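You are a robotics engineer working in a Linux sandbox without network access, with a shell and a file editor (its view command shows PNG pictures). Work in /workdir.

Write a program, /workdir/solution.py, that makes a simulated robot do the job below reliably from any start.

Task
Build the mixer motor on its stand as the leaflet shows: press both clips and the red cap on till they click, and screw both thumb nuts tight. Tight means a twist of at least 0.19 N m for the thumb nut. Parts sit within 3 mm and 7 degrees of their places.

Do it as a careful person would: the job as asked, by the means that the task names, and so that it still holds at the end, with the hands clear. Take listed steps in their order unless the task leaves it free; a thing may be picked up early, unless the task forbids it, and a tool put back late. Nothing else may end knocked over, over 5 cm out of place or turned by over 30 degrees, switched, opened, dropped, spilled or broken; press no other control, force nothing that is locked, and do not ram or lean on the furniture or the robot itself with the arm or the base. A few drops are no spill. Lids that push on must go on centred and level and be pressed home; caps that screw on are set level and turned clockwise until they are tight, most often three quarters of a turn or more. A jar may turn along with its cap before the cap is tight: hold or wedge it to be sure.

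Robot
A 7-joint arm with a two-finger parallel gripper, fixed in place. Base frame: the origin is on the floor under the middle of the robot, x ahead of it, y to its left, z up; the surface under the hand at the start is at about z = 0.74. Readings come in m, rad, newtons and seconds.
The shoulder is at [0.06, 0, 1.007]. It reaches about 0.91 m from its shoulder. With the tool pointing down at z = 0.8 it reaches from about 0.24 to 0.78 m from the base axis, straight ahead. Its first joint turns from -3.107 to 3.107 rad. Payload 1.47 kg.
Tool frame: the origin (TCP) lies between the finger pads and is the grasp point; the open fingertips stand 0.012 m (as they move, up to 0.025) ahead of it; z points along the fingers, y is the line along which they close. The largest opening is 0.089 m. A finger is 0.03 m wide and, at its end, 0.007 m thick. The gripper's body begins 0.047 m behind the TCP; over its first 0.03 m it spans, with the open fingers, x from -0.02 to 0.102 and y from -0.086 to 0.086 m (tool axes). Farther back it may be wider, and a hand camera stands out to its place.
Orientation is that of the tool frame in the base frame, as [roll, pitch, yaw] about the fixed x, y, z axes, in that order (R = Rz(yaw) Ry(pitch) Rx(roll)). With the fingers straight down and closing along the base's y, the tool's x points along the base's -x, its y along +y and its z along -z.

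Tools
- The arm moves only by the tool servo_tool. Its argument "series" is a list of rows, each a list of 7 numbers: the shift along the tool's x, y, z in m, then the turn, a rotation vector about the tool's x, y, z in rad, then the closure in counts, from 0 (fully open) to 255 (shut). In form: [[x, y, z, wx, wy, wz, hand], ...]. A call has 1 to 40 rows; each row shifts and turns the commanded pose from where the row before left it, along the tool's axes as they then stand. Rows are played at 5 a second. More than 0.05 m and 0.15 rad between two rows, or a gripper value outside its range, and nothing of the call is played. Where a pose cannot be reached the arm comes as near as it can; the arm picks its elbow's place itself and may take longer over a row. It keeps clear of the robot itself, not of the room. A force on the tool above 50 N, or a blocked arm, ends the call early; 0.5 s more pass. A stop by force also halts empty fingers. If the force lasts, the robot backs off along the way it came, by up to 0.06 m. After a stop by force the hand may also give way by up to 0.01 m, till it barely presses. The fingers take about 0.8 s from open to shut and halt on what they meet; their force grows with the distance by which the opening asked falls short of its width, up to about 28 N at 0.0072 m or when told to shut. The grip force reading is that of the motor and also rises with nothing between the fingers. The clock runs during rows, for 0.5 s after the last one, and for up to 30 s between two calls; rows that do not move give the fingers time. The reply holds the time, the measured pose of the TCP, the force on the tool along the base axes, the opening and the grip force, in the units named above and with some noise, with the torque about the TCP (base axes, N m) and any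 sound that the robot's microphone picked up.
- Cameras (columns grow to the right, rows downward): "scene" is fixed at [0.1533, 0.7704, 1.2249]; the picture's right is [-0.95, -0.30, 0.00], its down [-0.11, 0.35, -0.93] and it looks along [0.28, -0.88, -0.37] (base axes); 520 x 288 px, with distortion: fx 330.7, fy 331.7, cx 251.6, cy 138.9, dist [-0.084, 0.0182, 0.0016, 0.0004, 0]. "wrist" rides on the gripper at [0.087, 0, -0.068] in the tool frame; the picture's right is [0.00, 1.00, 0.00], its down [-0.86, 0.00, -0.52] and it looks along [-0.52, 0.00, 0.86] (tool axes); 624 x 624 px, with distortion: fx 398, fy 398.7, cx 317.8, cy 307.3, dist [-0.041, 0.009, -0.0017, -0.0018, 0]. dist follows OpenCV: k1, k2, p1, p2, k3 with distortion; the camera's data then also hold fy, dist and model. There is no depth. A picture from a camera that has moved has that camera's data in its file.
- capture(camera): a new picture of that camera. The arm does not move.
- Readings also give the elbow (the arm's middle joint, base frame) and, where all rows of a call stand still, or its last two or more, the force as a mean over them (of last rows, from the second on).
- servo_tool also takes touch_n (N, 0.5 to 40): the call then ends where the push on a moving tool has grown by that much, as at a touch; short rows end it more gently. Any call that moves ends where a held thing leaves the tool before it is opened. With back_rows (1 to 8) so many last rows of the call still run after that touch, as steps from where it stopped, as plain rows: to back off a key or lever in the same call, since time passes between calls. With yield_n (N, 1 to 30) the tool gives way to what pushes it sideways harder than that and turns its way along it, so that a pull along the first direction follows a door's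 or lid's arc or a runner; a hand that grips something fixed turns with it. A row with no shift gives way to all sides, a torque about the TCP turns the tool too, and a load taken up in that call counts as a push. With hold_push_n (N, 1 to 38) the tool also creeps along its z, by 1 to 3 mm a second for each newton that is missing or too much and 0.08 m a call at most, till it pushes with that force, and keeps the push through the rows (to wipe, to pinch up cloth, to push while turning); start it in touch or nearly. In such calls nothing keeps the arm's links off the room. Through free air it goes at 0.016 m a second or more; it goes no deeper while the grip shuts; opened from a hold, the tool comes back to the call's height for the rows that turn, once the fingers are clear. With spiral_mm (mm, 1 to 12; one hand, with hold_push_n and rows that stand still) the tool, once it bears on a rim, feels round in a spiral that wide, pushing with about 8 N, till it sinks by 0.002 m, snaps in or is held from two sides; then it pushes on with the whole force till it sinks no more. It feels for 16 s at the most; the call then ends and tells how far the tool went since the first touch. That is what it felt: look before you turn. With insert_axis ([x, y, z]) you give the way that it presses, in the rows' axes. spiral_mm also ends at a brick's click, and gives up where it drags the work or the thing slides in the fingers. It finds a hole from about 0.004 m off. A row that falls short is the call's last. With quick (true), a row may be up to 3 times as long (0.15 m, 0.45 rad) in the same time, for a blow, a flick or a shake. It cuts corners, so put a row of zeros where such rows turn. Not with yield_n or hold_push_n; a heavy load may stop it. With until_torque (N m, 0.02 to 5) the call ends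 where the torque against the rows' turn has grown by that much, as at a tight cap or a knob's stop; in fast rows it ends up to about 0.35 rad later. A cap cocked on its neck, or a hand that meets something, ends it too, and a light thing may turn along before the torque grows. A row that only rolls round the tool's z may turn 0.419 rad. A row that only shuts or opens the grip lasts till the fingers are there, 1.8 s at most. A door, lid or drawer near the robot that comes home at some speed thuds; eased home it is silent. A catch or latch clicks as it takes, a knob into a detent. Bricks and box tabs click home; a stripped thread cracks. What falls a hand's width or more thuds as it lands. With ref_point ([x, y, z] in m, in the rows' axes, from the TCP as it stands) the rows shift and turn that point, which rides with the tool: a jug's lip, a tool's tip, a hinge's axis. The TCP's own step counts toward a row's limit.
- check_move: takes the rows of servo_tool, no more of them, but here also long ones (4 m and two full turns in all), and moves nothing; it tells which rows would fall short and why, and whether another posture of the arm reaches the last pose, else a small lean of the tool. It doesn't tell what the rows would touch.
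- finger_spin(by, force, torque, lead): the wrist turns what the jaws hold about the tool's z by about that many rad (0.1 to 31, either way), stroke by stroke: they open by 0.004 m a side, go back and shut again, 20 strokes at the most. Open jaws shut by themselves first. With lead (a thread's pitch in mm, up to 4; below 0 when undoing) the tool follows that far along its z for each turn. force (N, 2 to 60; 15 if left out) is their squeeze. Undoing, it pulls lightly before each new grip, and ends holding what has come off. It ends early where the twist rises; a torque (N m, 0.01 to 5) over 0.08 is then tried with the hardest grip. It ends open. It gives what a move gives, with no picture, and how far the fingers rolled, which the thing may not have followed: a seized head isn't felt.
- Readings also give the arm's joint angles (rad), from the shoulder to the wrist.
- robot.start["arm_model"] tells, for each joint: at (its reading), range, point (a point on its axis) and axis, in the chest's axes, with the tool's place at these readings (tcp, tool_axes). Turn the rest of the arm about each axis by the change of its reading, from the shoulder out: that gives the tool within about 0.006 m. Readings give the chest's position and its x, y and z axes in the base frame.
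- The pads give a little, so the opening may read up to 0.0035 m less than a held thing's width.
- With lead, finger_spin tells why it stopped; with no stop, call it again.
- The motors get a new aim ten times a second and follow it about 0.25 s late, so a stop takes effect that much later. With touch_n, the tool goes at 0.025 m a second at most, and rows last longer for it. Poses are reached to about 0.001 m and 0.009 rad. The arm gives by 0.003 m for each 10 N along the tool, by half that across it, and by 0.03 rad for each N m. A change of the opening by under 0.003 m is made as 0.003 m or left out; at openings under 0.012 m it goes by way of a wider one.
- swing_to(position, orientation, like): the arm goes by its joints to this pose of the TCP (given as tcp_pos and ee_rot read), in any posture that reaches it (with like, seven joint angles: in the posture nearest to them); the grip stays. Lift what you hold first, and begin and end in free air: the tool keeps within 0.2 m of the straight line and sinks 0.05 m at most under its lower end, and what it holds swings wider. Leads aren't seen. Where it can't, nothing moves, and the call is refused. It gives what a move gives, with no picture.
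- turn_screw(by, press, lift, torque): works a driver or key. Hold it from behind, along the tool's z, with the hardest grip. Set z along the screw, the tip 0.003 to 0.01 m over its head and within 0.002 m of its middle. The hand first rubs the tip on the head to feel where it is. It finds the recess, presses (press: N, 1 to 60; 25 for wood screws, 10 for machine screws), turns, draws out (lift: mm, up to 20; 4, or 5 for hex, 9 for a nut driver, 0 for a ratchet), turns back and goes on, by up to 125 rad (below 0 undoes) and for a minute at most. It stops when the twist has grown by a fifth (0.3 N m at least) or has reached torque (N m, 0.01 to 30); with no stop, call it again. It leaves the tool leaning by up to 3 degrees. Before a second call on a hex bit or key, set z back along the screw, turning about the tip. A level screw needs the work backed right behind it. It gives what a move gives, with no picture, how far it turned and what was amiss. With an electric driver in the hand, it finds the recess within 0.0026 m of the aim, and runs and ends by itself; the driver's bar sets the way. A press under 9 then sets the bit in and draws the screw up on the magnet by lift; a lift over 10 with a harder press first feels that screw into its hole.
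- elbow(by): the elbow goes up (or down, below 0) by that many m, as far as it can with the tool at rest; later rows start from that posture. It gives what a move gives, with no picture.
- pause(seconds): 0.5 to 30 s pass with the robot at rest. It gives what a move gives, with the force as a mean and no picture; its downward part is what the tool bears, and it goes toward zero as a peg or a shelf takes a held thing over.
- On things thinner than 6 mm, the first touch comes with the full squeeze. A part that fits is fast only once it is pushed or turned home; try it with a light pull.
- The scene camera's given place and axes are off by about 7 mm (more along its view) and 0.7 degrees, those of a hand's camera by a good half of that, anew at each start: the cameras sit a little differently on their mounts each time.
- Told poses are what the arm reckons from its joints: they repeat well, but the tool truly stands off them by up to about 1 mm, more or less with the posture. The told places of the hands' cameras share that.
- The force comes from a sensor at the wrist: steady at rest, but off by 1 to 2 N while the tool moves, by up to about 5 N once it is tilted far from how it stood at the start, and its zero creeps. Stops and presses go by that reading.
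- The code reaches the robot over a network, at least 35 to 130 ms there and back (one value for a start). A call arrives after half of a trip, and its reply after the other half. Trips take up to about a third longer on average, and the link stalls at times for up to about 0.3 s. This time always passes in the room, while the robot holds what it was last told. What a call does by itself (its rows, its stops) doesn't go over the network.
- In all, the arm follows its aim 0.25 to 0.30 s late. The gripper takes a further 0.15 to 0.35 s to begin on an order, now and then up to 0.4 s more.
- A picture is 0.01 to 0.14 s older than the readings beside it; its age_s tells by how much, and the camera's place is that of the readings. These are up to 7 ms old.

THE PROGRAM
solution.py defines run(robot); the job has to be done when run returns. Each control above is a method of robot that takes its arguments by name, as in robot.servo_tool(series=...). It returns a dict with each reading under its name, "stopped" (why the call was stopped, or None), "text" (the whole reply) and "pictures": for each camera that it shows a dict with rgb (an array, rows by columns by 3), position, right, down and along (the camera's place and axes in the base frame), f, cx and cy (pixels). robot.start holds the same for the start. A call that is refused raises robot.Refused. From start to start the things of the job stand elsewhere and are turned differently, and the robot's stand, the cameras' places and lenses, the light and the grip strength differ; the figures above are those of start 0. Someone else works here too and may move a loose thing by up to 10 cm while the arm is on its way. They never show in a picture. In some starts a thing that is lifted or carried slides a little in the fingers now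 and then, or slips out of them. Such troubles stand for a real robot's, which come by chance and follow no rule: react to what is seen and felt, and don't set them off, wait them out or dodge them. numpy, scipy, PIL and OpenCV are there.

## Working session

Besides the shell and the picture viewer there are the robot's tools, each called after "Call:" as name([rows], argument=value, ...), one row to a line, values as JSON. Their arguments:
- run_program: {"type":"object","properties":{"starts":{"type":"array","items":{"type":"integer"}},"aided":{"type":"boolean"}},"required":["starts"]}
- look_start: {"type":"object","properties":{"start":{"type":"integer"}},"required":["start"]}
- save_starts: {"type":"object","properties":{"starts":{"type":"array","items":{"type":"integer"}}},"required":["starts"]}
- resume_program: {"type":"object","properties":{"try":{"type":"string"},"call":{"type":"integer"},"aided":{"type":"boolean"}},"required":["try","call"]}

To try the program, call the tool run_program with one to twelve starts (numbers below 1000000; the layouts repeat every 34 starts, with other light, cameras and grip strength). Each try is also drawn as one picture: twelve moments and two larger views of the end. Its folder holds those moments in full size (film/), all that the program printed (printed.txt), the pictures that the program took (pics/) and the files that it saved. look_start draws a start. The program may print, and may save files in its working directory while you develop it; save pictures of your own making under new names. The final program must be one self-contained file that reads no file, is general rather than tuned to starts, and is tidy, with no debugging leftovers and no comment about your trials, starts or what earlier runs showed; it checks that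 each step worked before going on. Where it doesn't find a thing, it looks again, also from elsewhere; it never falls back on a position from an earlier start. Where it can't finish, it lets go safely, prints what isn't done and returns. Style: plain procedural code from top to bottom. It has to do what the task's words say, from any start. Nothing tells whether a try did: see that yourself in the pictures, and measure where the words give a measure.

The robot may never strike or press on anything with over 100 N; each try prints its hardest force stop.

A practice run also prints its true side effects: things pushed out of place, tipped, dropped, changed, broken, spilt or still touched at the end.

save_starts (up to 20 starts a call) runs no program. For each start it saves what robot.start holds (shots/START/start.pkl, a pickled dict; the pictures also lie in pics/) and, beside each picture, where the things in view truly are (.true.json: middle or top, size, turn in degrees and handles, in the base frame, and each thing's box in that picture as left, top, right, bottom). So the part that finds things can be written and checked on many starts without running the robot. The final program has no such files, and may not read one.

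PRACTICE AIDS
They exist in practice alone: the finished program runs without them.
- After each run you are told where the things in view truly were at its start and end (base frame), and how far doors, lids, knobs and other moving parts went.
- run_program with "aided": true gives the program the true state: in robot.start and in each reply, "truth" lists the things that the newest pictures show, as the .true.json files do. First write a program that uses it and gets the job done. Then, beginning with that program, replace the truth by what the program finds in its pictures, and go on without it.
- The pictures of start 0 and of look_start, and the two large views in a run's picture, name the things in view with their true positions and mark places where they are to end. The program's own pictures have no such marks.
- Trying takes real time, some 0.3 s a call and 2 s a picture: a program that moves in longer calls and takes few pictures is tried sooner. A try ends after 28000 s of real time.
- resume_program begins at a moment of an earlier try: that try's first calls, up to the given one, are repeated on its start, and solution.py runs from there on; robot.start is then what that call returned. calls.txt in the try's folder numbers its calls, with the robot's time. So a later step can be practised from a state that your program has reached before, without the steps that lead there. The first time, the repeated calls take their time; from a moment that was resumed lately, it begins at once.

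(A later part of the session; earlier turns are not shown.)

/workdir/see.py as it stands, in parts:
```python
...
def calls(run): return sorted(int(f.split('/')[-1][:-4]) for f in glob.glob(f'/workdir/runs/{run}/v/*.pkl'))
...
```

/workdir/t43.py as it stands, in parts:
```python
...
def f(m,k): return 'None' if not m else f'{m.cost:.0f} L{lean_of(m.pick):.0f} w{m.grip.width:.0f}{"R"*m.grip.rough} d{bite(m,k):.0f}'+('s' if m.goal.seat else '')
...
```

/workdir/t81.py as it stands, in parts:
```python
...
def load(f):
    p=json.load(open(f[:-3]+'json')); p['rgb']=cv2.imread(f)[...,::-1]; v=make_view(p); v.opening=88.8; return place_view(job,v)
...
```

Call:
run_program(starts=[1056,1057,1058,1059,1060,1061,1062,1063,1064,1065,1066,1083])

```text
start 1056: the program ran to its end; ended at 1013 s after 519 calls; force stops 0; side effects: none; picture: runs/042_start1056/film.png
truly, at the start (base frame, m): motor bearing middle [0.235, 0.42, 0.744], turned -57.0 degrees; motor bearing middle [0.101, 0.489, 0.753], turned 77.0 degrees; mixer armature middle [-0.071, 0.611, 0.81], turned -58.0 degrees; air baffle middle [0.29, 0.312, 0.755], turned -51.0 degrees; wound stator middle [0.42, 0.252, 0.767], turned -130.0 degrees; insulating collar middle [0.375, 0.386, 0.749], turned 84.0 degrees; brush plate middle [0.659, 0.372, 0.746], turned -84.0 degrees; motor brush middle [0.189, 0.38, 0.748], turned 88.0 degrees; copper choke middle [0.135, 0.813, 0.749], turned -107.0 degrees; motor brush middle [0.024, 0.779, 0.748], turned -97.0 degrees; copper choke middle [0.192, 0.468, 0.749], turned -122.0 degrees; bearing bridge middle [0.559, 0.277, 0.757], turned 171.0 degrees; brush clip middle [0.136, 0.518, 0.755], turned -137.0 degrees; thumb nut middle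 [-0.001, 0.672, 0.763], turned 72.0 degrees; brush clip middle [0.409, 0.467, 0.746], turned -176.0 degrees; thumb nut middle [-0.009, 0.565, 0.754], turned -39.0 degrees
truly, at the end (base frame, m): mixer armature middle [0.304, 0.481, 0.817], turned -88.0 degrees; air baffle middle [0.304, 0.481, 0.777], turned -45.0 degrees; wound stator middle [0.304, 0.481, 0.81], turned 135.0 degrees; insulating collar middle [0.304, 0.481, 0.837], turned 135.0 degrees; brush plate middle [0.304, 0.481, 0.852], turned -45.0 degrees; motor brush middle [0.289, 0.466, 0.859], turned -45.0 degrees; motor brush middle [0.318, 0.496, 0.859], turned 135.0 degrees; bearing bridge middle [0.304, 0.48, 0.867], turned 135.0 degrees; brush clip middle [0.319, 0.496, 0.863], turned 135.0 degrees; thumb nut middle [0.331, 0.454, 0.892], turned 51.0 degrees; brush clip middle [0.289, 0.466, 0.863], turned 135.0 degrees; thumb nut middle [0.277, 0.508, 0.892], turned -61.0 degrees; bearing cap middle [0.304, 0.48, 0.885], turned 114.0 degrees; motor leaflet middle [0.453, 0.604, 0.873], turned -46.0 degrees; motor parts board middle [0.106, 0.629, 0.753], turned -45.0 degrees
Trying again: the clip is no longer where it was.
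The motor is built.

start 1057: the program ran to its end; ended at 1106 s after 561 calls; force stops 0; side effects: none; picture: runs/042_start1057/film.png
truly, at the start (base frame, m): motor bearing middle [0.521, 0.508, 0.753], turned -144.0 degrees; motor bearing middle [0.672, 0.464, 0.744], turned -42.0 degrees; mixer armature middle [0.736, 0.512, 0.81], turned -162.0 degrees; air baffle middle [0.376, 0.036, 0.755], turned -130.0 degrees; wound stator middle [0.483, 0.048, 0.767], turned -78.0 degrees; insulating collar middle [0.421, -0.131, 0.749], turned -165.0 degrees; brush plate middle [0.71, -0.163, 0.746], turned -85.0 degrees; motor brush middle [0.477, 0.579, 0.748], turned -103.0 degrees; copper choke middle [0.57, 0.244, 0.749], turned -63.0 degrees; motor brush middle [0.359, 0.579, 0.748], turned -13.0 degrees; copper choke middle [0.355, 0.166, 0.749], turned -69.0 degrees; bearing bridge middle [0.526, -0.112, 0.757], turned -121.0 degrees; brush clip middle [0.34, 0.301, 0.746], turned 116.0 degrees; thumb nut middle [0.586, 0.562, 0.754], turned 72.0 degrees; brush clip middle [0.333, 0.263, 0.746], turned 51.0 degrees; thumb nut middle [0.472, 0.215, 0.76], turned -74.0 degrees
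truly, at the end (base frame, m): mixer armature middle [0.505, 0.175, 0.817], turned -102.0 degrees; air baffle middle [0.505, 0.176, 0.777], turned -90.0 degrees; wound stator middle [0.505, 0.176, 0.81], turned -90.0 degrees; insulating collar middle [0.505, 0.175, 0.837], turned -90.0 degrees; brush plate middle [0.505, 0.175, 0.852], turned -90.0 degrees; motor brush middle [0.485, 0.175, 0.859], turned -90.0 degrees; motor brush middle [0.526, 0.175, 0.859], turned -90.0 degrees; bearing bridge middle [0.505, 0.175, 0.867], turned -90.0 degrees; brush clip middle [0.526, 0.175, 0.863], turned -90.0 degrees; thumb nut middle [0.505, 0.137, 0.892], turned 53.0 degrees; brush clip middle [0.484, 0.175, 0.863], turned -90.0 degrees; thumb nut middle [0.505, 0.213, 0.892], turned -97.0 degrees; bearing cap middle [0.505, 0.175, 0.885], turned -144.0 degrees; motor leaflet middle [0.694, 0.155, 0.873], turned -90.0 degrees; motor parts board middle [0.47, 0.42, 0.753], turned -90.0 degrees
Trying again: the air baffle is no longer where it was.
Trying again: the bridge has slipped.
The motor is built.

start 1058: the program ran to its end; ended at 1137 s after 567 calls; force stops 0; side effects: none; picture: runs/042_start1058/film.png
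truly, at the start (base frame, m): motor bearing middle [0.525, 0.2, 0.75], turned -38.0 degrees; motor bearing middle [0.459, 0.158, 0.744], turned 134.0 degrees; mixer armature middle [0.149, 0.395, 0.81], turned 168.0 degrees; air baffle middle [0.392, 0.205, 0.755], turned 86.0 degrees; wound stator middle [0.55, 0.117, 0.767], turned -118.0 degrees; insulating collar middle [0.632, -0.004, 0.749], turned 163.0 degrees; brush plate middle [0.747, 0.058, 0.746], turned 151.0 degrees; copper choke middle [0.235, 0.291, 0.749], turned -119.0 degrees; motor brush middle [0.158, 0.477, 0.748], turned -12.0 degrees; copper choke middle [0.398, 0.593, 0.749], turned 61.0 degrees; bearing bridge middle [0.847, 0.181, 0.757], turned -151.0 degrees; brush clip middle [0.311, 0.325, 0.755], turned 118.0 degrees; thumb nut middle [0.432, 0.354, 0.763], turned -97.0 degrees; brush clip middle [0.496, 0.361, 0.746], turned -137.0 degrees; thumb nut middle [0.446, 0.607, 0.754], turned 116.0 degrees; bearing cap middle [0.33, 0.456, 0.756], turned 28.0 degrees
truly, at the end (base frame, m): air baffle middle [0.516, 0.269, 0.777], turned -45.0 degrees; wound stator middle [0.517, 0.269, 0.81], turned -45.0 degrees; insulating collar middle [0.517, 0.269, 0.837], turned 135.0 degrees; brush plate middle [0.517, 0.269, 0.852], turned 135.0 degrees; motor brush middle [0.531, 0.284, 0.859], turned -46.0 degrees; bearing bridge middle [0.516, 0.268, 0.867], turned 135.0 degrees; brush clip middle [0.531, 0.284, 0.863], turned 135.0 degrees; thumb nut middle [0.489, 0.296, 0.892], turned -122.0 degrees; brush clip middle [0.502, 0.254, 0.863], turned 135.0 degrees; thumb nut middle [0.543, 0.242, 0.892], turned 98.0 degrees; bearing cap middle [0.516, 0.268, 0.885], turned 10.0 degrees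; motor leaflet middle [0.665, 0.387, 0.873], turned -45.0 degrees; motor parts board middle [0.318, 0.417, 0.753], turned -45.0 degrees
Trying again: the clip has slipped.
The motor is built.

start 1059: the program ran to its end; ended at 618 s after 405 calls; force stops 0; side effects: mot field on the floor; picture: runs/042_start1059/film.png
truly, at the start (base frame, m): motor bearing middle [0.566, 0.137, 0.744], turned 72.0 degrees; motor bearing middle [0.105, 0.441, 0.744], turned 81.0 degrees; mixer armature middle [0.436, 0.15, 0.81], turned -116.0 degrees; air baffle middle [0.518, 0.072, 0.755], turned -23.0 degrees; wound stator middle [0.827, 0.151, 0.767], turned -173.0 degrees; insulating collar middle [0.722, -0.052, 0.749], turned 122.0 degrees; brush plate middle [0.739, 0.067, 0.746], turned 122.0 degrees; motor brush middle [0.541, 0.333, 0.748], turned -97.0 degrees; copper choke middle [0.349, 0.406, 0.758], turned -31.0 degrees; motor brush middle [0.347, 0.215, 0.748], turned -51.0 degrees; copper choke middle [0.359, 0.632, 0.749], turned 107.0 degrees; bearing bridge middle [0.641, 0.186, 0.757], turned 98.0 degrees; brush clip middle [0.272, 0.402, 0.755], turned -9.0 degrees; thumb nut middle [0.153, 0.482, 0.754], turned 122.0 degrees; brush clip middle [0.534, 0.609, 0.746], turned 69.0 degrees; thumb nut middle [0.498, 0.361, 0.754], turned -94.0 degrees
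truly, at the end (base frame, m): motor bearing middle [0.105, 0.441, 0.744], turned 81.0 degrees; mixer armature middle [0.516, 0.268, 0.817], turned -116.0 degrees; air baffle middle [0.516, 0.268, 0.777], turned 135.0 degrees; wound stator middle [0.052, -0.414, 0.027], turned 76.0 degrees; insulating collar middle [0.722, -0.052, 0.749], turned 122.0 degrees; brush plate middle [0.739, 0.067, 0.746], turned 122.0 degrees; motor brush middle [0.285, 0.465, 0.757], turned -116.0 degrees; copper choke middle [0.349, 0.406, 0.758], turned -31.0 degrees; motor brush middle [0.347, 0.215, 0.748], turned -51.0 degrees; copper choke middle [0.359, 0.632, 0.749], turned 107.0 degrees; bearing bridge middle [0.641, 0.186, 0.757], turned 98.0 degrees; brush clip middle [0.272, 0.402, 0.755], turned -9.0 degrees; thumb nut middle [0.153, 0.482, 0.754], turned 122.0 degrees; brush clip middle [0.534, 0.609, 0.746], turned 69.0 degrees; thumb nut middle [0.498, 0.361, 0.754], turned -94.0 degrees; bearing cap middle [0.445, 0.255, 0.75], turned -58.0 degrees
Trying again: the stator has slipped.
Trying again: the stator was not found.
Trying again: the stator was not found.
Trying again: the stator was not found.
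Not done: stator, collar, brush plate, choke, choke, brush, brush, clip, clip, bridge, bearing, red cap, thumb nut, thumb nut

start 1060: the program ran to its end; ended at 1068 s after 544 calls; force stops 0; side effects: none; picture: runs/042_start1060/film.png
truly, at the start (base frame, m): motor bearing middle [0.338, 0.237, 0.744], turned 99.0 degrees; motor bearing middle [0.267, 0.589, 0.753], turned 47.0 degrees; mixer armature middle [0.37, 0.175, 0.81], turned 162.0 degrees; air baffle middle [0.687, -0.032, 0.755], turned -127.0 degrees; wound stator middle [0.629, 0.196, 0.767], turned 104.0 degrees; insulating collar middle [0.535, 0.09, 0.749], turned 86.0 degrees; brush plate middle [0.759, 0.079, 0.746], turned -99.0 degrees; motor brush middle [0.084, 0.493, 0.748], turned 44.0 degrees; motor brush middle [0.131, 0.542, 0.748], turned -147.0 degrees; copper choke middle [0.21, 0.324, 0.749], turned -170.0 degrees; bearing bridge middle [0.554, 0.244, 0.757], turned -136.0 degrees; brush clip middle [0.204, 0.602, 0.746], turned 34.0 degrees; thumb nut middle [0.101, 0.426, 0.754], turned -59.0 degrees; brush clip middle [0.337, 0.486, 0.755], turned 70.0 degrees; thumb nut middle [0.477, 0.638, 0.754], turned -13.0 degrees; bearing cap middle [0.456, 0.245, 0.75], turned -167.0 degrees
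truly, at the end (base frame, m): mixer armature middle [0.481, 0.304, 0.817], turned 162.0 degrees; air baffle middle [0.481, 0.304, 0.777], turned -45.0 degrees; wound stator middle [0.481, 0.304, 0.81], turned 135.0 degrees; insulating collar middle [0.481, 0.304, 0.837], turned 135.0 degrees; brush plate middle [0.481, 0.304, 0.852], turned -45.0 degrees; motor brush middle [0.496, 0.319, 0.859], turned 135.0 degrees; motor brush middle [0.467, 0.29, 0.859], turned -45.0 degrees; bearing bridge middle [0.48, 0.304, 0.867], turned 135.0 degrees; brush clip middle [0.496, 0.319, 0.863], turned -45.0 degrees; thumb nut middle [0.508, 0.277, 0.892], turned -79.0 degrees; brush clip middle [0.466, 0.29, 0.863], turned 136.0 degrees; thumb nut middle [0.454, 0.331, 0.892], turned -40.0 degrees; bearing cap middle [0.48, 0.304, 0.885], turned -165.0 degrees; motor leaflet middle [0.628, 0.423, 0.873], turned -45.0 degrees; motor parts board middle [0.283, 0.453, 0.753], turned -45.0 degrees
The motor is built.

start 1061: the program ran to its end; ended at 1181 s after 599 calls; force stops 0; side effects: none; picture: runs/042_start1061/film.png
truly, at the start (base frame, m): motor bearing middle [0.382, 0.263, 0.744], turned 122.0 degrees; motor bearing middle [0.39, 0.334, 0.75], turned -78.0 degrees; mixer armature middle [0.089, 0.475, 0.81], turned -123.0 degrees; air baffle middle [0.41, 0.138, 0.755], turned -118.0 degrees; wound stator middle [0.551, 0.236, 0.767], turned 49.0 degrees; insulating collar middle [0.684, 0.051, 0.749], turned -67.0 degrees; brush plate middle [0.587, 0.117, 0.746], turned 32.0 degrees; motor brush middle [0.44, 0.291, 0.754], turned 13.0 degrees; copper choke middle [0.347, 0.412, 0.758], turned 66.0 degrees; motor brush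 middle [0.144, 0.621, 0.748], turned 164.0 degrees; copper choke middle [0.258, 0.716, 0.749], turned -119.0 degrees; bearing bridge middle [0.767, 0.178, 0.757], turned 99.0 degrees; brush clip middle [0.451, 0.438, 0.746], turned -140.0 degrees; thumb nut middle [0.353, 0.549, 0.754], turned -78.0 degrees; brush clip middle [0.137, 0.511, 0.755], turned -89.0 degrees; thumb nut middle [0.048, 0.527, 0.754], turned 160.0 degrees
truly, at the end (base frame, m): air baffle middle [0.446, 0.34, 0.777], turned 135.0 degrees; wound stator middle [0.446, 0.34, 0.81], turned 135.0 degrees; insulating collar middle [0.446, 0.34, 0.837], turned -45.0 degrees; brush plate middle [0.446, 0.34, 0.852], turned -45.0 degrees; motor brush middle [0.46, 0.355, 0.859], turned 135.0 degrees; bearing bridge middle [0.446, 0.34, 0.867], turned 135.0 degrees; brush clip middle [0.431, 0.325, 0.863], turned 135.0 degrees; thumb nut middle [0.419, 0.366, 0.892], turned 95.0 degrees; brush clip middle [0.46, 0.355, 0.863], turned -45.0 degrees; thumb nut middle [0.472, 0.313, 0.892], turned 138.0 degrees; bearing cap middle [0.446, 0.34, 0.885], turned -52.0 degrees; motor leaflet middle [0.586, 0.477, 0.873], turned -45.0 degrees; motor parts board middle [0.247, 0.488, 0.753], turned -45.0 degrees
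Trying again: the brush is no longer where it was.
The motor is built.

start 1062: the program ran to its end; ended at 1044 s after 504 calls; force stops 0; side effects: none; picture: runs/042_start1062/film.png
truly, at the start (base frame, m): motor bearing middle [0.473, 0.305, 0.753], turned 174.0 degrees; motor bearing middle [0.489, -0.032, 0.75], turned -107.0 degrees; mixer armature middle [0.452, 0.23, 0.819], turned 87.0 degrees; air baffle middle [0.361, -0.065, 0.755], turned -88.0 degrees; wound stator middle [0.466, -0.207, 0.767], turned -23.0 degrees; insulating collar middle [0.344, -0.299, 0.749], turned 16.0 degrees; brush plate middle [0.64, -0.296, 0.746], turned -59.0 degrees; motor brush middle [0.371, 0.333, 0.757], turned -74.0 degrees; copper choke middle [0.51, 0.082, 0.749], turned -1.0 degrees; motor brush middle [0.391, 0.375, 0.757], turned 168.0 degrees; copper choke middle [0.362, 0.092, 0.749], turned 70.0 degrees; bearing bridge middle [0.309, -0.188, 0.757], turned 77.0 degrees; thumb nut middle [0.288, 0.312, 0.754], turned 38.0 degrees; brush clip middle [0.297, 0.432, 0.746], turned 41.0 degrees; thumb nut middle [0.4, 0.45, 0.754], turned -91.0 degrees; bearing cap middle [0.607, 0.307, 0.747], turned 46.0 degrees
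truly, at the end (base frame, m): air baffle middle [0.454, 0.025, 0.777], turned -90.0 degrees; wound stator middle [0.455, 0.026, 0.81], turned -90.0 degrees; insulating collar middle [0.455, 0.026, 0.837], turned 90.0 degrees; brush plate middle [0.455, 0.026, 0.852], turned -90.0 degrees; bearing bridge middle [0.455, 0.026, 0.867], turned 90.0 degrees; brush clip middle [0.434, 0.026, 0.863], turned 91.0 degrees; thumb nut middle [0.455, 0.063, 0.892], turned 12.0 degrees; brush clip middle [0.476, 0.026, 0.863], turned 90.0 degrees; thumb nut middle [0.455, -0.013, 0.892], turned -111.0 degrees; bearing cap middle [0.455, 0.026, 0.885], turned 61.0 degrees; motor leaflet middle [0.644, 0.005, 0.873], turned -90.0 degrees; motor parts board middle [0.42, 0.27, 0.753], turned -90.0 degrees
Trying again: the clip has slipped.
The motor is built.

start 1063: the program ran to its end; ended at 979 s after 502 calls; force stops 0; side effects: none; picture: runs/042_start1063/film.png
truly, at the start (base frame, m): motor bearing middle [0.381, -0.128, 0.744], turned 85.0 degrees; motor bearing middle [0.471, -0.32, 0.744], turned 115.0 degrees; mixer armature middle [0.385, 0.067, 0.81], turned -153.0 degrees; air baffle middle [0.454, -0.138, 0.755], turned 108.0 degrees; wound stator middle [0.561, -0.329, 0.767], turned -115.0 degrees; insulating collar middle [0.469, -0.516, 0.749], turned -119.0 degrees; brush plate middle [0.593, -0.515, 0.746], turned 45.0 degrees; motor brush middle [0.598, 0.126, 0.757], turned 107.0 degrees; motor brush middle [0.54, -0.12, 0.754], turned -31.0 degrees; copper choke middle [0.55, 0.228, 0.749], turned 154.0 degrees; bearing bridge middle [0.711, -0.499, 0.757], turned -128.0 degrees; brush clip middle [0.505, 0.096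, 0.755], turned -82.0 degrees; thumb nut middle [0.514, 0.04, 0.763], turned -96.0 degrees; brush clip middle [0.478, -0.371, 0.746], turned -140.0 degrees; thumb nut middle [0.766, 0.064, 0.754], turned 19.0 degrees; bearing cap middle [0.537, -0.041, 0.756], turned -135.0 degrees
truly, at the end (base frame, m): air baffle middle [0.555, -0.175, 0.777], turned 90.0 degrees; wound stator middle [0.556, -0.175, 0.81], turned -90.0 degrees; insulating collar middle [0.555, -0.175, 0.837], turned -90.0 degrees; brush plate middle [0.556, -0.175, 0.852], turned 90.0 degrees; bearing bridge middle [0.555, -0.175, 0.867], turned -90.0 degrees; brush clip middle [0.577, -0.175, 0.863], turned -90.0 degrees; thumb nut middle [0.555, -0.137, 0.892], turned -118.0 degrees; brush clip middle [0.535, -0.175, 0.863], turned -90.0 degrees; thumb nut middle [0.555, -0.213, 0.892], turned -2.0 degrees; bearing cap middle [0.555, -0.175, 0.885], turned -135.0 degrees; motor leaflet middle [0.749, -0.203, 0.873], turned -90.0 degrees; motor parts board middle [0.52, 0.07, 0.753], turned -90.0 degrees
The motor is built.

start 1064: the program ran to its end; ended at 1072 s after 515 calls; force stops 0; side effects: none; picture: runs/042_start1064/film.png
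truly, at the start (base frame, m): motor bearing middle [0.33, 0.431, 0.753], turned 72.0 degrees; motor bearing middle [0.269, 0.252, 0.744], turned -117.0 degrees; mixer armature middle [0.622, 0.195, 0.81], turned -140.0 degrees; air baffle middle [0.464, 0.14, 0.755], turned -128.0 degrees; wound stator middle [0.564, 0.084, 0.767], turned 45.0 degrees; insulating collar middle [0.681, -0.067, 0.749], turned -29.0 degrees; brush plate middle [0.797, -0.001, 0.746], turned 42.0 degrees; motor brush middle [0.171, 0.367, 0.748], turned 56.0 degrees; motor brush middle [0.457, 0.521, 0.748], turned -113.0 degrees; copper choke middle [0.203, 0.342, 0.749], turned 52.0 degrees; bearing bridge middle [0.722, 0.078, 0.757], turned -158.0 degrees; brush clip middle [0.197, 0.485, 0.746], turned 126.0 degrees; thumb nut middle [0.434, 0.259, 0.754], turned 161.0 degrees; brush clip middle [0.377, 0.199, 0.749], turned 1.0 degrees; thumb nut middle [0.526, 0.331, 0.754], turned 0.0 degrees; bearing cap middle [0.444, 0.616, 0.747], turned -159.0 degrees
truly, at the end (base frame, m): air baffle middle [0.552, 0.233, 0.777], turned 135.0 degrees; wound stator middle [0.552, 0.233, 0.81], turned 135.0 degrees; insulating collar middle [0.552, 0.233, 0.837], turned -45.0 degrees; brush plate middle [0.552, 0.233, 0.852], turned -45.0 degrees; motor brush middle [0.538, 0.219, 0.859], turned -45.0 degrees; bearing bridge middle [0.551, 0.233, 0.867], turned 135.0 degrees; brush clip middle [0.567, 0.248, 0.863], turned -45.0 degrees; thumb nut middle [0.578, 0.206, 0.892], turned 142.0 degrees; brush clip middle [0.537, 0.219, 0.863], turned -45.0 degrees; thumb nut middle [0.525, 0.26, 0.892], turned -23.0 degrees; bearing cap middle [0.551, 0.233, 0.885], turned -159.0 degrees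; motor leaflet middle [0.699, 0.353, 0.873], turned -45.0 degrees; motor parts board middle [0.354, 0.382, 0.753], turned -45.0 degrees
Trying again: the brush plate is no longer where it was.
The motor is built.

start 1065: the program ran to its end; ended at 1369 s after 735 calls; force stops 0; side effects: none; picture: runs/042_start1065/film.png
truly, at the start (base frame, m): motor bearing middle [0.509, 0.281, 0.75], turned 9.0 degrees; motor bearing middle [0.5, 0.12, 0.744], turned 149.0 degrees; mixer armature middle [0.481, 0.593, 0.81], turned -161.0 degrees; air baffle middle [0.565, 0.024, 0.755], turned -38.0 degrees; wound stator middle [0.673, 0.067, 0.767], turned -18.0 degrees; insulating collar middle [0.733, -0.112, 0.749], turned 106.0 degrees; brush plate middle [0.854, -0.042, 0.746], turned -31.0 degrees; motor brush middle [0.575, 0.107, 0.748], turned 7.0 degrees; copper choke middle [0.267, 0.458, 0.749], turned 4.0 degrees; motor brush middle [0.54, 0.271, 0.748], turned 43.0 degrees; copper choke middle [0.463, 0.274, 0.758], turned -162.0 degrees; bearing bridge middle [0.931, 0.038, 0.757], turned 152.0 degrees; brush clip middle [0.547, 0.439, 0.746], turned -12.0 degrees; thumb nut middle [0.464, 0.195, 0.754], turned 66.0 degrees; brush clip middle [0.419, 0.568, 0.746], turned 130.0 degrees; thumb nut middle [0.313, 0.352, 0.763], turned -32.0 degrees
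truly, at the end (base frame, m): mixer armature middle [0.587, 0.198, 0.817], turned -142.0 degrees; air baffle middle [0.587, 0.198, 0.777], turned -45.0 degrees; wound stator middle [0.587, 0.198, 0.81], turned -45.0 degrees; insulating collar middle [0.587, 0.198, 0.837], turned 135.0 degrees; brush plate middle [0.587, 0.199, 0.852], turned -45.0 degrees; motor brush middle [0.572, 0.184, 0.859], turned -44.0 degrees; motor brush middle [0.601, 0.213, 0.859], turned -45.0 degrees; bearing bridge middle [0.586, 0.198, 0.867], turned 135.0 degrees; brush clip middle [0.572, 0.184, 0.863], turned 135.0 degrees; thumb nut middle [0.56, 0.225, 0.892], turned 37.0 degrees; brush clip middle [0.602, 0.213, 0.863], turned -45.0 degrees; thumb nut middle [0.614, 0.171, 0.892], turned -52.0 degrees; bearing cap middle [0.586, 0.198, 0.885], turned 90.0 degrees; motor leaflet middle [0.772, 0.275, 0.873], turned -43.0 degrees; motor parts board middle [0.369, 0.334, 0.753], turned -46.0 degrees
Trying again: the bearing has slipped.
Trying again: the armature has slipped.
Trying again: the brush has slipped.
Trying again: the clip has slipped.
Trying again: the thumb nut has slipped.
Trying again: the thumb nut has slipped.
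The motor is built.

start 1066: the program ran to its end; ended at 1134 s after 574 calls; force stops 0; side effects: none; picture: runs/042_start1066/film.png
truly, at the start (base frame, m): motor bearing middle [0.279, 0.41, 0.753], turned 170.0 degrees; motor bearing middle [0.376, 0.354, 0.753], turned 152.0 degrees; mixer armature middle [0.387, 0.188, 0.81], turned -151.0 degrees; air baffle middle [0.545, 0.113, 0.755], turned 50.0 degrees; wound stator middle [0.679, 0.1, 0.767], turned 42.0 degrees; insulating collar middle [0.626, -0.014, 0.749], turned -18.0 degrees; brush plate middle [0.753, 0.027, 0.746], turned 51.0 degrees; motor brush middle [0.395, 0.317, 0.757], turned -153.0 degrees; copper choke middle [0.217, 0.532, 0.749], turned 138.0 degrees; motor brush middle [0.488, 0.207, 0.744], turned -133.0 degrees; copper choke middle [0.361, 0.586, 0.749], turned -28.0 degrees; bearing bridge middle [0.81, 0.126, 0.757], turned 43.0 degrees; thumb nut middle [0.251, 0.354, 0.763], turned 172.0 degrees; brush clip middle [0.215, 0.468, 0.755], turned 63.0 degrees; thumb nut middle [0.598, 0.198, 0.754], turned 46.0 degrees; bearing cap middle [0.184, 0.402, 0.756], turned -27.0 degrees
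truly, at the end (base frame, m): mixer armature middle [0.516, 0.269, 0.817], turned -151.0 degrees; air baffle middle [0.516, 0.269, 0.777], turned -45.0 degrees; wound stator middle [0.516, 0.269, 0.81], turned -45.0 degrees; insulating collar middle [0.516, 0.269, 0.837], turned -45.0 degrees; brush plate middle [0.516, 0.269, 0.852], turned 135.0 degrees; motor brush middle [0.501, 0.255, 0.859], turned -45.0 degrees; motor brush middle [0.531, 0.284, 0.859], turned -45.0 degrees; bearing bridge middle [0.516, 0.269, 0.867], turned -45.0 degrees; brush clip middle [0.501, 0.254, 0.863], turned -45.0 degrees; thumb nut middle [0.543, 0.242, 0.892], turned 149.0 degrees; brush clip middle [0.531, 0.284, 0.863], turned 135.0 degrees; thumb nut middle [0.489, 0.296, 0.892], turned 23.0 degrees; bearing cap middle [0.516, 0.269, 0.885], turned -28.0 degrees; motor leaflet middle [0.664, 0.388, 0.873], turned -45.0 degrees; motor parts board middle [0.318, 0.417, 0.753], turned -45.0 degrees
The motor is built.

start 1083: the program ran to its end; ended at 1117 s after 560 calls; force stops 0; side effects: none; picture: runs/042_start1083/film.png
truly, at the start (base frame, m): motor bearing middle [0.173, 0.447, 0.744], turned 165.0 degrees; motor bearing middle [0.408, 0.165, 0.744], turned -17.0 degrees; mixer armature middle [0.27, 0.457, 0.819], turned 151.0 degrees; air baffle middle [0.581, -0.009, 0.755], turned -167.0 degrees; wound stator middle [0.616, 0.133, 0.767], turned -137.0 degrees; insulating collar middle [0.67, 0.053, 0.749], turned 135.0 degrees; brush plate middle [0.465, 0.097, 0.746], turned 160.0 degrees; motor brush middle [0.508, 0.484, 0.748], turned -5.0 degrees; copper choke middle [0.229, 0.247, 0.749], turned 46.0 degrees; motor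 brush middle [0.345, 0.125, 0.748], turned 8.0 degrees; copper choke middle [0.218, 0.3, 0.758], turned 43.0 degrees; bearing bridge middle [0.816, -0.029, 0.757], turned 139.0 degrees; brush clip middle [0.419, 0.369, 0.755], turned -174.0 degrees; thumb nut middle [0.598, 0.238, 0.758], turned -118.0 degrees; brush clip middle [0.129, 0.39, 0.746], turned 83.0 degrees; thumb nut middle [0.168, 0.354, 0.763], turned -78.0 degrees
truly, at the end (base frame, m): air baffle middle [0.516, 0.198, 0.777], turned 135.0 degrees; wound stator middle [0.516, 0.199, 0.81], turned 135.0 degrees; insulating collar middle [0.516, 0.199, 0.837], turned 135.0 degrees; brush plate middle [0.516, 0.199, 0.852], turned 135.0 degrees; motor brush middle [0.531, 0.213, 0.859], turned -45.0 degrees; bearing bridge middle [0.516, 0.197, 0.867], turned 135.0 degrees; brush clip middle [0.501, 0.184, 0.863], turned 135.0 degrees; thumb nut middle [0.489, 0.225, 0.892], turned -144.0 degrees; brush clip middle [0.531, 0.213, 0.863], turned 134.0 degrees; thumb nut middle [0.543, 0.171, 0.892], turned -99.0 degrees; bearing cap middle [0.516, 0.197, 0.885], turned 119.0 degrees; motor leaflet middle [0.678, 0.314, 0.873], turned -45.0 degrees; motor parts board middle [0.318, 0.347, 0.753], turned -45.0 degrees
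The motor is built.
```

```bash
cd /workdir; cmp solution.py tmp/solution_042.py && echo same; cat runs/042_start1059/printed.txt; awk '{printf "%s:%s:%s ", $1,$2,substr($4,1,3)}' runs/042_start1059/calls.txt | cut -c1-2600; echo; grep -c '^ok' tmp/mc2b.txt; grep -c '^FAIL' tmp/mc2b.txt; grep '^FAIL' tmp/mc2b.txt | grep "'" ; grep -v '^ok\|^FAIL' tmp/mc2b.txt | head; pgrep -f mc2.py | wc -l
```

```text
same
Trying again: the stator has slipped.
Trying again: the stator was not found.
Trying again: the stator was not found.
Trying again: the stator was not found.
Not done: stator, collar, brush plate, choke, choke, brush, brush, clip, clip, bridge, bearing, red cap, thumb nut, thumb nut
1:1.3:ser 2:4.2:swi 3:4.4:cap 4:7.5:swi 5:7.7:cap 6:10.9:swi 7:11.0:cap 8:14.2:swi 9:14.3:cap 10:19.7:swi 11:19.8:cap 12:23.0:swi 13:23.1:cap 14:25.0:swi 15:25.1:cap 16:27.3:swi 17:27.5:cap 18:29.5:swi 19:29.6:cap 20:31.6:swi 21:31.7:cap 22:33.4:swi 23:33.6:cap 24:56.0:ser 25:59.5:swi 26:61.5:ser 27:61.6:cap 28:66.5:ser 29:66.6:cap 30:67.6:ser 31:69.2:ser 32:70.7:ser 33:71.9:ser 34:79.0:ser 35:80.6:ser 36:80.7:cap 37:81.6:ser 38:83.2:ser 39:84.5:ser 40:85.7:ser 41:108.1:ser 42:109.5:ser 43:111.2:swi 44:112.2:ser 45:115.9:ser 46:116.0:cap 47:119.7:ser 48:119.8:cap 49:120.8:ser 50:122.4:ser 51:123.8:ser 52:125.1:ser 53:130.0:ser 54:132.1:ser 55:132.2:cap 56:133.5:ser 57:136.2:ser 58:136.3:cap 59:137.4:ser 60:138.6:ser 61:139.9:ser 62:140.9:ser 63:141.1:cap 64:142.5:ser 65:143.4:ser 66:143.5:cap 67:145.5:ser 68:146.4:ser 69:147.9:swi 70:148.1:cap 71:149.3:ser 72:149.4:cap 73:150.4:ser 74:152.9:ser 75:154.4:ser 76:155.7:ser 77:160.2:ser 78:161.2:ser 79:162.1:ser 80:162.2:cap 81:163.5:ser 82:164.5:ser 83:166.3:ser 84:166.4:cap 85:167.4:ser 86:169.6:ser 87:170.8:ser 88:172.1:ser 89:172.2:cap 90:173.3:ser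 91:173.5:cap 92:176.8:ser 93:178.6:swi 94:178.8:cap 95:179.7:ser 96:181.4:ser 97:181.5:cap 98:182.5:ser 99:184.3:ser 100:186.3:ser 101:187.5:ser 102:197.1:ser 103:200.0:ser 104:200.8:ser 105:200.9:cap 106:202.4:ser 107:202.5:cap 108:203.6:ser 109:205.2:ser 110:209.2:ser 111:210.4:ser 112:212.5:ser 113:213.6:ser 114:213.7:cap 115:214.9:ser 116:216.0:ser 117:216.2:cap 118:219.2:ser 119:222.7:swi 120:222.8:cap 121:224.1:ser 122:224.3:cap 123:225.3:ser 124:227.4:ser 125:229.2:ser 126:230.5:ser 127:239.6:ser 128:241.2:pau 129:242.1:ser 130:244.0:ser 131:244.9:ser 132:247.6:swi 133:248.4:ser 134:248.6:cap 135:249.5:ser 136:252.1:swi 137:252.9:ser 138:253.1:cap 139:254.3:ser 140:256.1:swi 141:256.3:cap 142:258.1:swi 143:258.2:cap 144:260.4:swi 145:260.5:cap 146:262.5:swi 147:262.6:cap 148:264.5:swi 149:264.6:cap 150:267.0:swi 151:267.1:cap 152:273.3:swi 153:273.4:cap 154:275.1:ser 155:276.9:ser 156:277.0:cap 157:278.9:swi 158:279.0:cap 159:280.7:ser 160:280.8:cap 161:281.9:ser 162:283.4:swi 163:284.4:ser 164:284.5:cap 165:285.7:ser 166:287.7:swi 167:288.9:ser 168:289.0:cap 169:290.3:ser 170:292.1:swi 171:293.1:ser 172:293.2:cap 173:295.6:swi 174:295.7:cap 175:297.9:swi 176:298.1:cap 177:300.7:swi 178:300.8:cap 179:305.5:ser 180:309.4:swi 181:311.9:ser 182:312.0:cap 183:313.4:ser 184:314.6:swi 185:316.2:ser 186:316.3:cap 187:317.8:ser 188:320.3:swi 189:321.5:ser 190:321.6:cap 191:322.8:ser 192:324.0:swi 193:325.0:ser 194:325.1:cap 195:326.4:ser 196:328.3:swi 197:330.1

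417
43
0
```

View /workdir/runs/042_start1059/film.png

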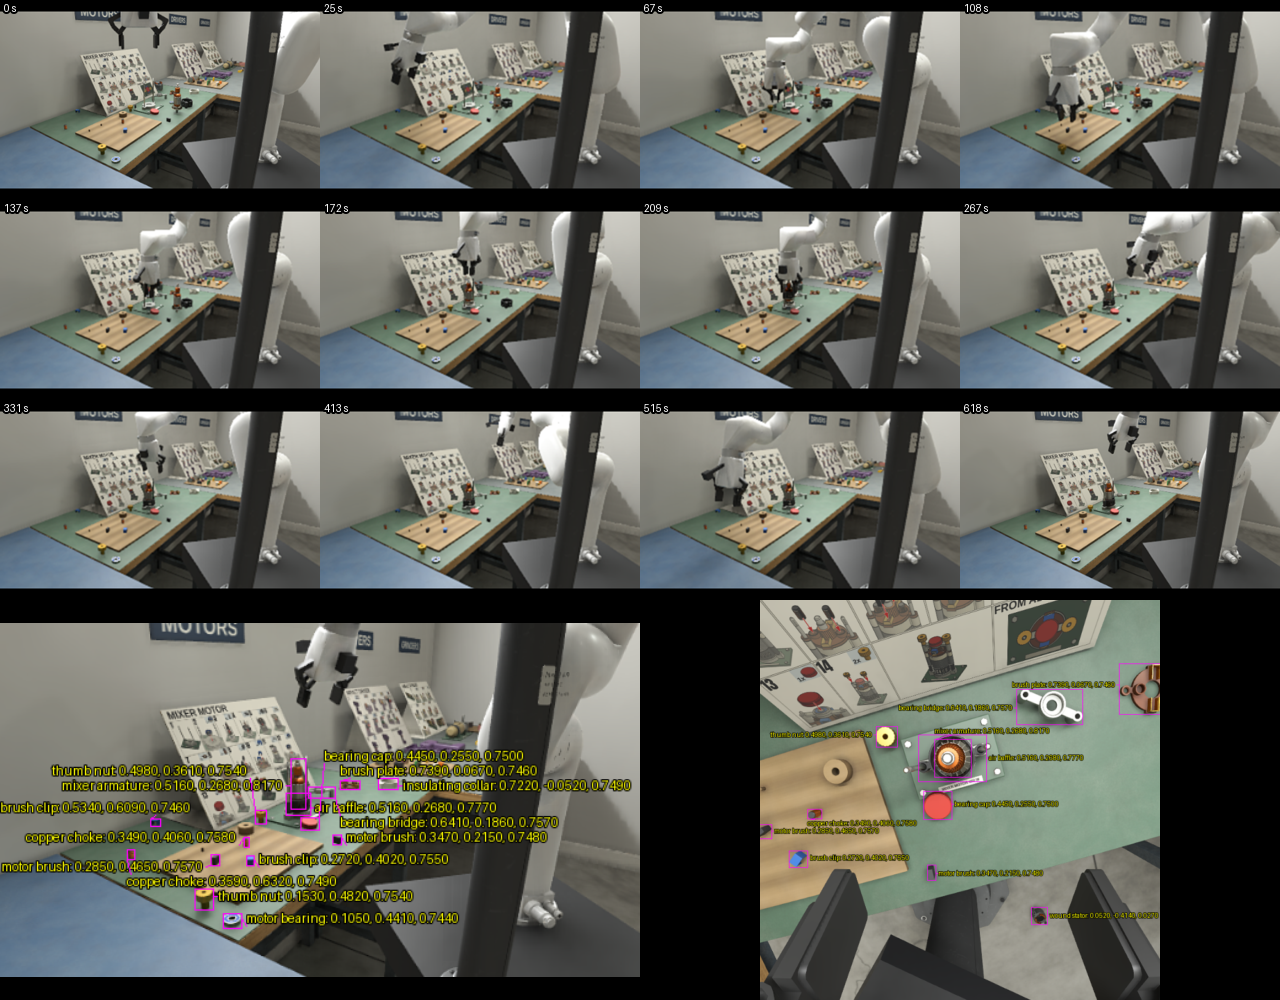

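```bash
cd /workdir && cat > t84.py <<'E'
import json,glob,numpy as np,re
np.set_printoptions(suppress=True,precision=0)
def cams(run):
    return [(int(f.split('/')[-1][:3]),json.load(open(f))) for f in sorted(glob.glob(f'runs/{run}/pics/*_wrist.json'))]
run='042_start1059'; calls=[l.split() for l in open(f'runs/{run}/calls.txt')]
caps=[int(c[0]) for c in calls if c[3]=='capture']; C=dict(zip(caps,cams(run)[1:]))
stand=np.array([516,268,740.]); a=np.radians(-45); R=np.array([[np.cos(a),-np.sin(a),0],[np.sin(a),np.cos(a),0],[0,0,1]])
for n in (122,134,138):
    j=C[n][1]; p=np.array(j['position'])*1000; d=np.array(j['along']); g=p+d*(740-p[2])/d[2]; print(n,C[n][0],(g-stand)@R)
E
python t84.py; grep -n -B6 -A2 "stator has slipped" runs/037_start287/printed.txt | cut -c1-220 | head -24; grep -n "left the tool\|w=0.0[0-4]" runs/037_start287/log.txt | tail -3 | cut -c1-260; grep -h -A8 "PLAN stator" runs/035_start277/printed.txt | cut -c1-200
```

```text
122 146 [303. 147.   0.]
134 159 [ 52. -66.   0.]
138 164 [ 53. -66.   0.]
76-[196 337s] PLAN stator 2.93 w 59 lean 0 0 lift 2.46 seat
77-[201 343s] refit 0.66 [0.21 0.42] [  13.47 -121.79   26.82] 0.0 T[0.3,0.4,-0.2]
78-[203 344s] refit 0.68 [0.19 0.31] [  13.45 -121.78   26.82] 0.0 T[0.3,0.4,-0.2]
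79-[206 348s] grip 58.9 59 27.7 [-0.2  0.7  0.4] [-0.14 -0.41  0.15]
80-[207 350s] carry [102, 102, 102, 102, 102, 102, 133, 156, 253]
81-   [208] servo_tool {'heard': 'thud, thud', 'stopped in row 20': 'the held thing left the tool; the commanded pose is now the measured one'}
82:Trying again: the stator has slipped.
83-   [209] pause {'heard': 'thud'}
84-[218 368s] find stator [0.25] []
126:[126] servo_tool 2  t=236.0 rt=313 p=[0.5158, 0.1547, 0.9393] F=[0.5, 0.2, 0.2] M=[-0.03, 0.03, 0.07] w=0.0412 g=0.1 q=[0.157, 0.552, -0.197, 1.52, 0.698, 1.815, 0.648] {'mean force': [0.68, 0.28, 0.24]}
127:[127] servo_tool 1  t=236.8 rt=314 p=[0.5158, 0.1547, 0.9393] F=[0.7, 0.2, 0.3] M=[-0.04, 0.05, 0.09] w=0.0412 g=0.1 q=[0.157, 0.552, -0.197, 1.52, 0.698, 1.815, 0.648] {'mean force': [0.74, 0.29, 0.24]}
208:[208] servo_tool 21  t=354.7 rt=445 p=[0.4551, 0.1866, 0.987] F=[-0.2, 0.0, -0.3] M=[0.01, -0.01, 0.01] w=0.0121 g=2.2 q=[0.435, -0.122, 0.005, 2.117, 0.003, 1.143, 1.257] {'heard': 'thud, thud', 'stopped in row 20': 'the held thing left the tool; the comm
[119 218s] PLAN stator 10.71 w 59 lean 20 20 lift 10.74 seat
[122 224s] refit 0.73 [1.67 0.02] [302.31 136.39  26.62] 0.0 T[-0.2,-0.2,0.3]
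[124 225s] refit 0.74 [1.29 0.07] [302.48 136.27  26.99] 0.0 T[-0.4,-0.1,-0.1]
[127 230s] grip 58.5 59 27.7 [0.2 0.3 2.2] [-0.07  0.63  0.64]
[128 232s] carry [100, 100, 100, 100, 104, 104, 104, 104, 104, 104, 104, 104, 104, 104, 104, 100, 100, 141, 159, 160, 233]
[135 247s] hold 0.63 0.63 [ 0.36  0.01 -0.49] [0.41 0.01] T[-0.1,-0.4,-0.3]
[135 247s] host 0.73 [-0.09  0.02 -0.55] -0.0
[137 250s] set 58.19 True [-0.27  0.13] [ -0.31   0.09 111.1 ]
[138 253s] yield -1.91 False [-0.7   0.41] [-0.9  0.5 -3.7]
```

```bash
cd /workdir && python - <<'E'
import glob,re,collections
sl=collections.Counter(); n=0
for f in sorted(glob.glob('runs/0[34]*_start*/printed.txt')):
    r=int(f[5:8])
    if r in (38,39,41) or r<31: continue
    t=open(f).read(); n+=1
    for k in re.findall(r'the ([a-z ]+) has slipped',t): sl[k]+=1
print(n,sum(sl.values()),sl.most_common())
E
for f in runs/03[1-7]_start*/printed.txt; do grep -H -B2 "stator has slipped" $f | cut -c1-210; done | head -40
```

```text
104 90 [('clip', 16), ('thumb nut', 16), ('stator', 13), ('bearing', 11), ('brush', 10), ('choke', 7), ('armature', 5), ('brush plate', 5), ('bridge', 5), ('air baffle', 2)]
runs/032_start1030/printed.txt:Trying again: the stator has slipped.
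runs/034_start262/printed.txt-[111 218s] carry [102, 102, 102, 102, 102, 102, 102, 102, 102, 102, 102, 102, 102, 102, 133, 156, 253]
runs/034_start262/printed.txt-   [112] servo_tool {'stopped in row 10': 'the held thing left the tool; the commanded pose is now the measured one'}
runs/034_start262/printed.txt:Trying again: the stator has slipped.
runs/036_start1032/printed.txt:Trying again: the stator has slipped.
runs/036_start1036/printed.txt:Trying again: the stator has slipped.
runs/036_start1036/printed.txt:Trying again: the stator has slipped.
runs/036_start1041/printed.txt:Trying again: the stator has slipped.
runs/036_start1041/printed.txt:Trying again: the stator has slipped.
runs/036_start1043/printed.txt-Trying again: something is in the way of the fingers at the armature.
runs/036_start1043/printed.txt-Trying again: something is in the way of the fingers at the armature.
runs/036_start1043/printed.txt:Trying again: the stator has slipped.
runs/037_start1043/printed.txt-[153 258s] carry [97, 97, 97, 97, 97, 97, 97, 97, 97, 97, 205, 214, 214, 265]
runs/037_start1043/printed.txt-   [154] servo_tool {'stopped in row 10': 'the held thing left the tool; the commanded pose is now the measured one'}
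runs/037_start1043/printed.txt:Trying again: the stator has slipped.
runs/037_start284/printed.txt-[261 490s] carry [102, 102, 102, 102, 102, 102, 102, 102, 102, 102, 102, 102, 102, 102, 102, 133, 156, 253]
runs/037_start284/printed.txt-   [262] servo_tool {'stopped in row 18': 'the held thing left the tool; the commanded pose is now the measured one'}
runs/037_start284/printed.txt:Trying again: the stator has slipped.
runs/037_start287/printed.txt-[207 350s] carry [102, 102, 102, 102, 102, 102, 133, 156, 253]
runs/037_start287/printed.txt-   [208] servo_tool {'heard': 'thud, thud', 'stopped in row 20': 'the held thing left the tool; the commanded pose is now the measured one'}
runs/037_start287/printed.txt:Trying again: the stator has slipped.
```

```bash
cd /workdir && python - <<'E'
import cv2,numpy as np,glob
ims=[]
for s in [*range(1056,1067),1083]:
    F=sorted(glob.glob(f'runs/042_start{s}/pics/*_wrist.png'))
    im=cv2.imread(F[-1]); im=cv2.resize(im,(320,320),interpolation=cv2.INTER_AREA); cv2.putText(im,str(s),(4,16),0,0.55,(0,255,255),2); ims.append(im)
cv2.imwrite('tmp/see.png',np.vstack([np.hstack(ims[i:i+4]) for i in range(0,12,4)]))
E
cmp solution.py runs/042_start1083/solution.py && echo "solution.py is the tested file"; head -24 solution.py; echo ...; grep -n -i 'trial\|layout\|earlier run\|debug\|#dev\|pickle\|truth\|open(\|^class \|todo' solution.py; grep -n 'print(' solution.py; cat runs/042_start*/printed.txt | sort | uniq -c | sort -rn; grep -c slipped runs/042_start*/printed.txt
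```

```text
solution.py is the tested file
"""Builds the mixer motor on its stand. Lengths are in millimetres, angles in degrees."""
import functools
import itertools
from types import SimpleNamespace as Record

import cv2
import numpy as np
from scipy.optimize import least_squares
from scipy.spatial.transform import Rotation

# ---------------------------------------------------------------- poses and solids

X, Y, Z = np.eye(3)
DOWN = np.diag([-1.0, 1.0, -1.0])


def unit(v):
    return v / np.maximum(np.linalg.norm(v, axis=-1, keepdims=True), 1e-12)


def rot(axis, degrees):
    return cv2.Rodrigues(unit(np.asarray(axis, float)) * np.radians(degrees))[0]


...
2162:            print(f"Trying again: {why}.")
2228:    print("Not done: " + ", ".join(left) if left else "The motor is built.")
     11 The motor is built.
      3 Trying again: the stator was not found.
      3 Trying again: the clip has slipped.
      2 Trying again: the thumb nut has slipped.
      1 Trying again: the stator has slipped.
      1 Trying again: the clip is no longer where it was.
      1 Trying again: the brush plate is no longer where it was.
      1 Trying again: the brush is no longer where it was.
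      1 Trying again: the brush has slipped.
      1 Trying again: the bridge has slipped.
      1 Trying again: the bearing has slipped.
      1 Trying again: the armature has slipped.
      1 Trying again: the air baffle is no longer where it was.
      1 Not done: stator, collar, brush plate, choke, choke, brush, brush, clip, clip, bridge, bearing, red cap, thumb nut, thumb nut
runs/042_start1056/printed.txt:0
runs/042_start1057/printed.txt:1
runs/042_start1058/printed.txt:1
runs/042_start1059/printed.txt:1
runs/042_start1060/printed.txt:0
runs/042_start1061/printed.txt:0
runs/042_start1062/printed.txt:1
runs/042_start1063/printed.txt:0
runs/042_start1064/printed.txt:0
runs/042_start1065/printed.txt:6
runs/042_start1066/printed.txt:0
runs/042_start1083/printed.txt:0
```

View /workdir/tmp/see.png

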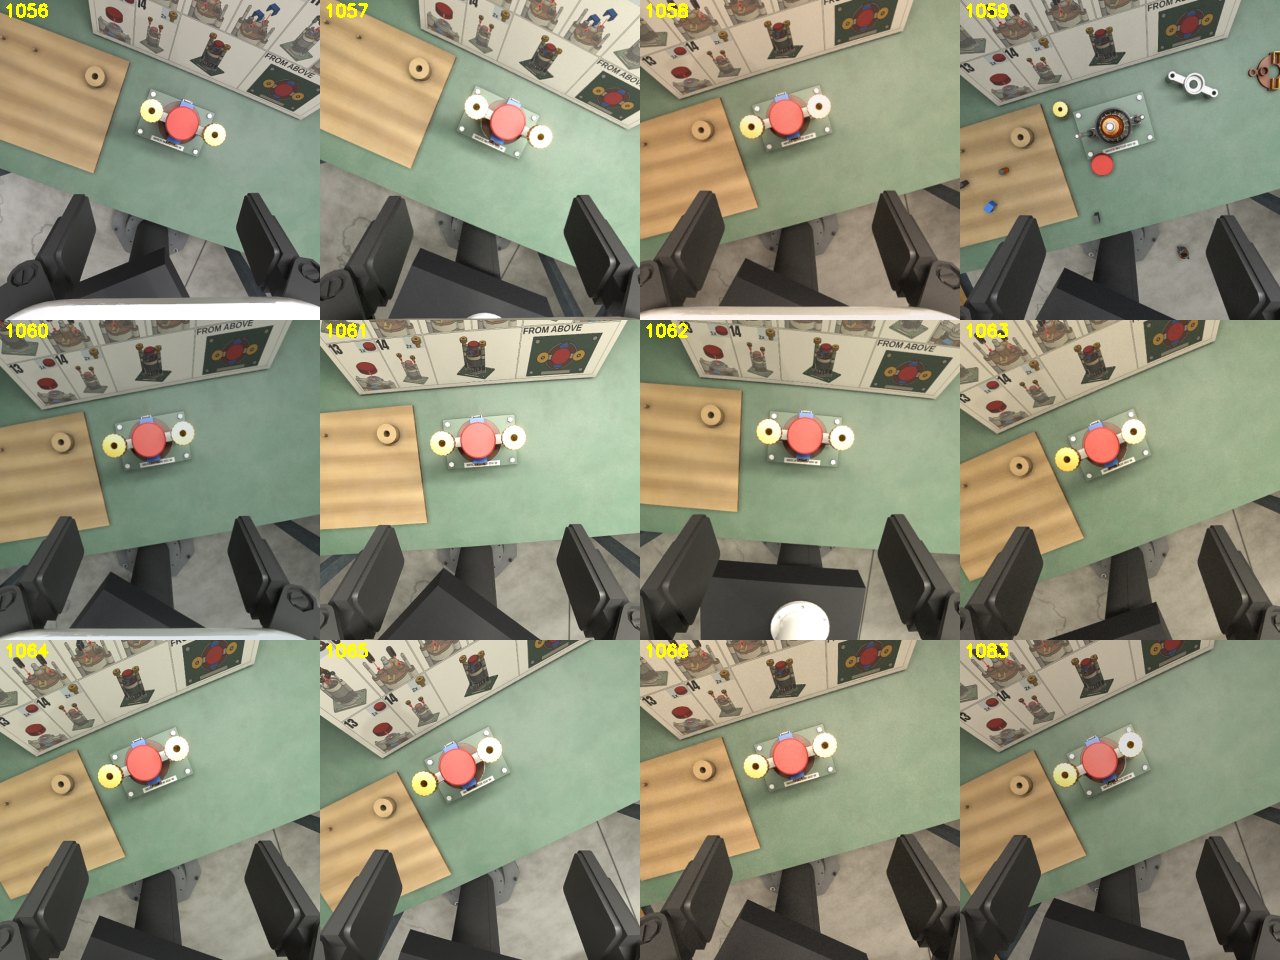

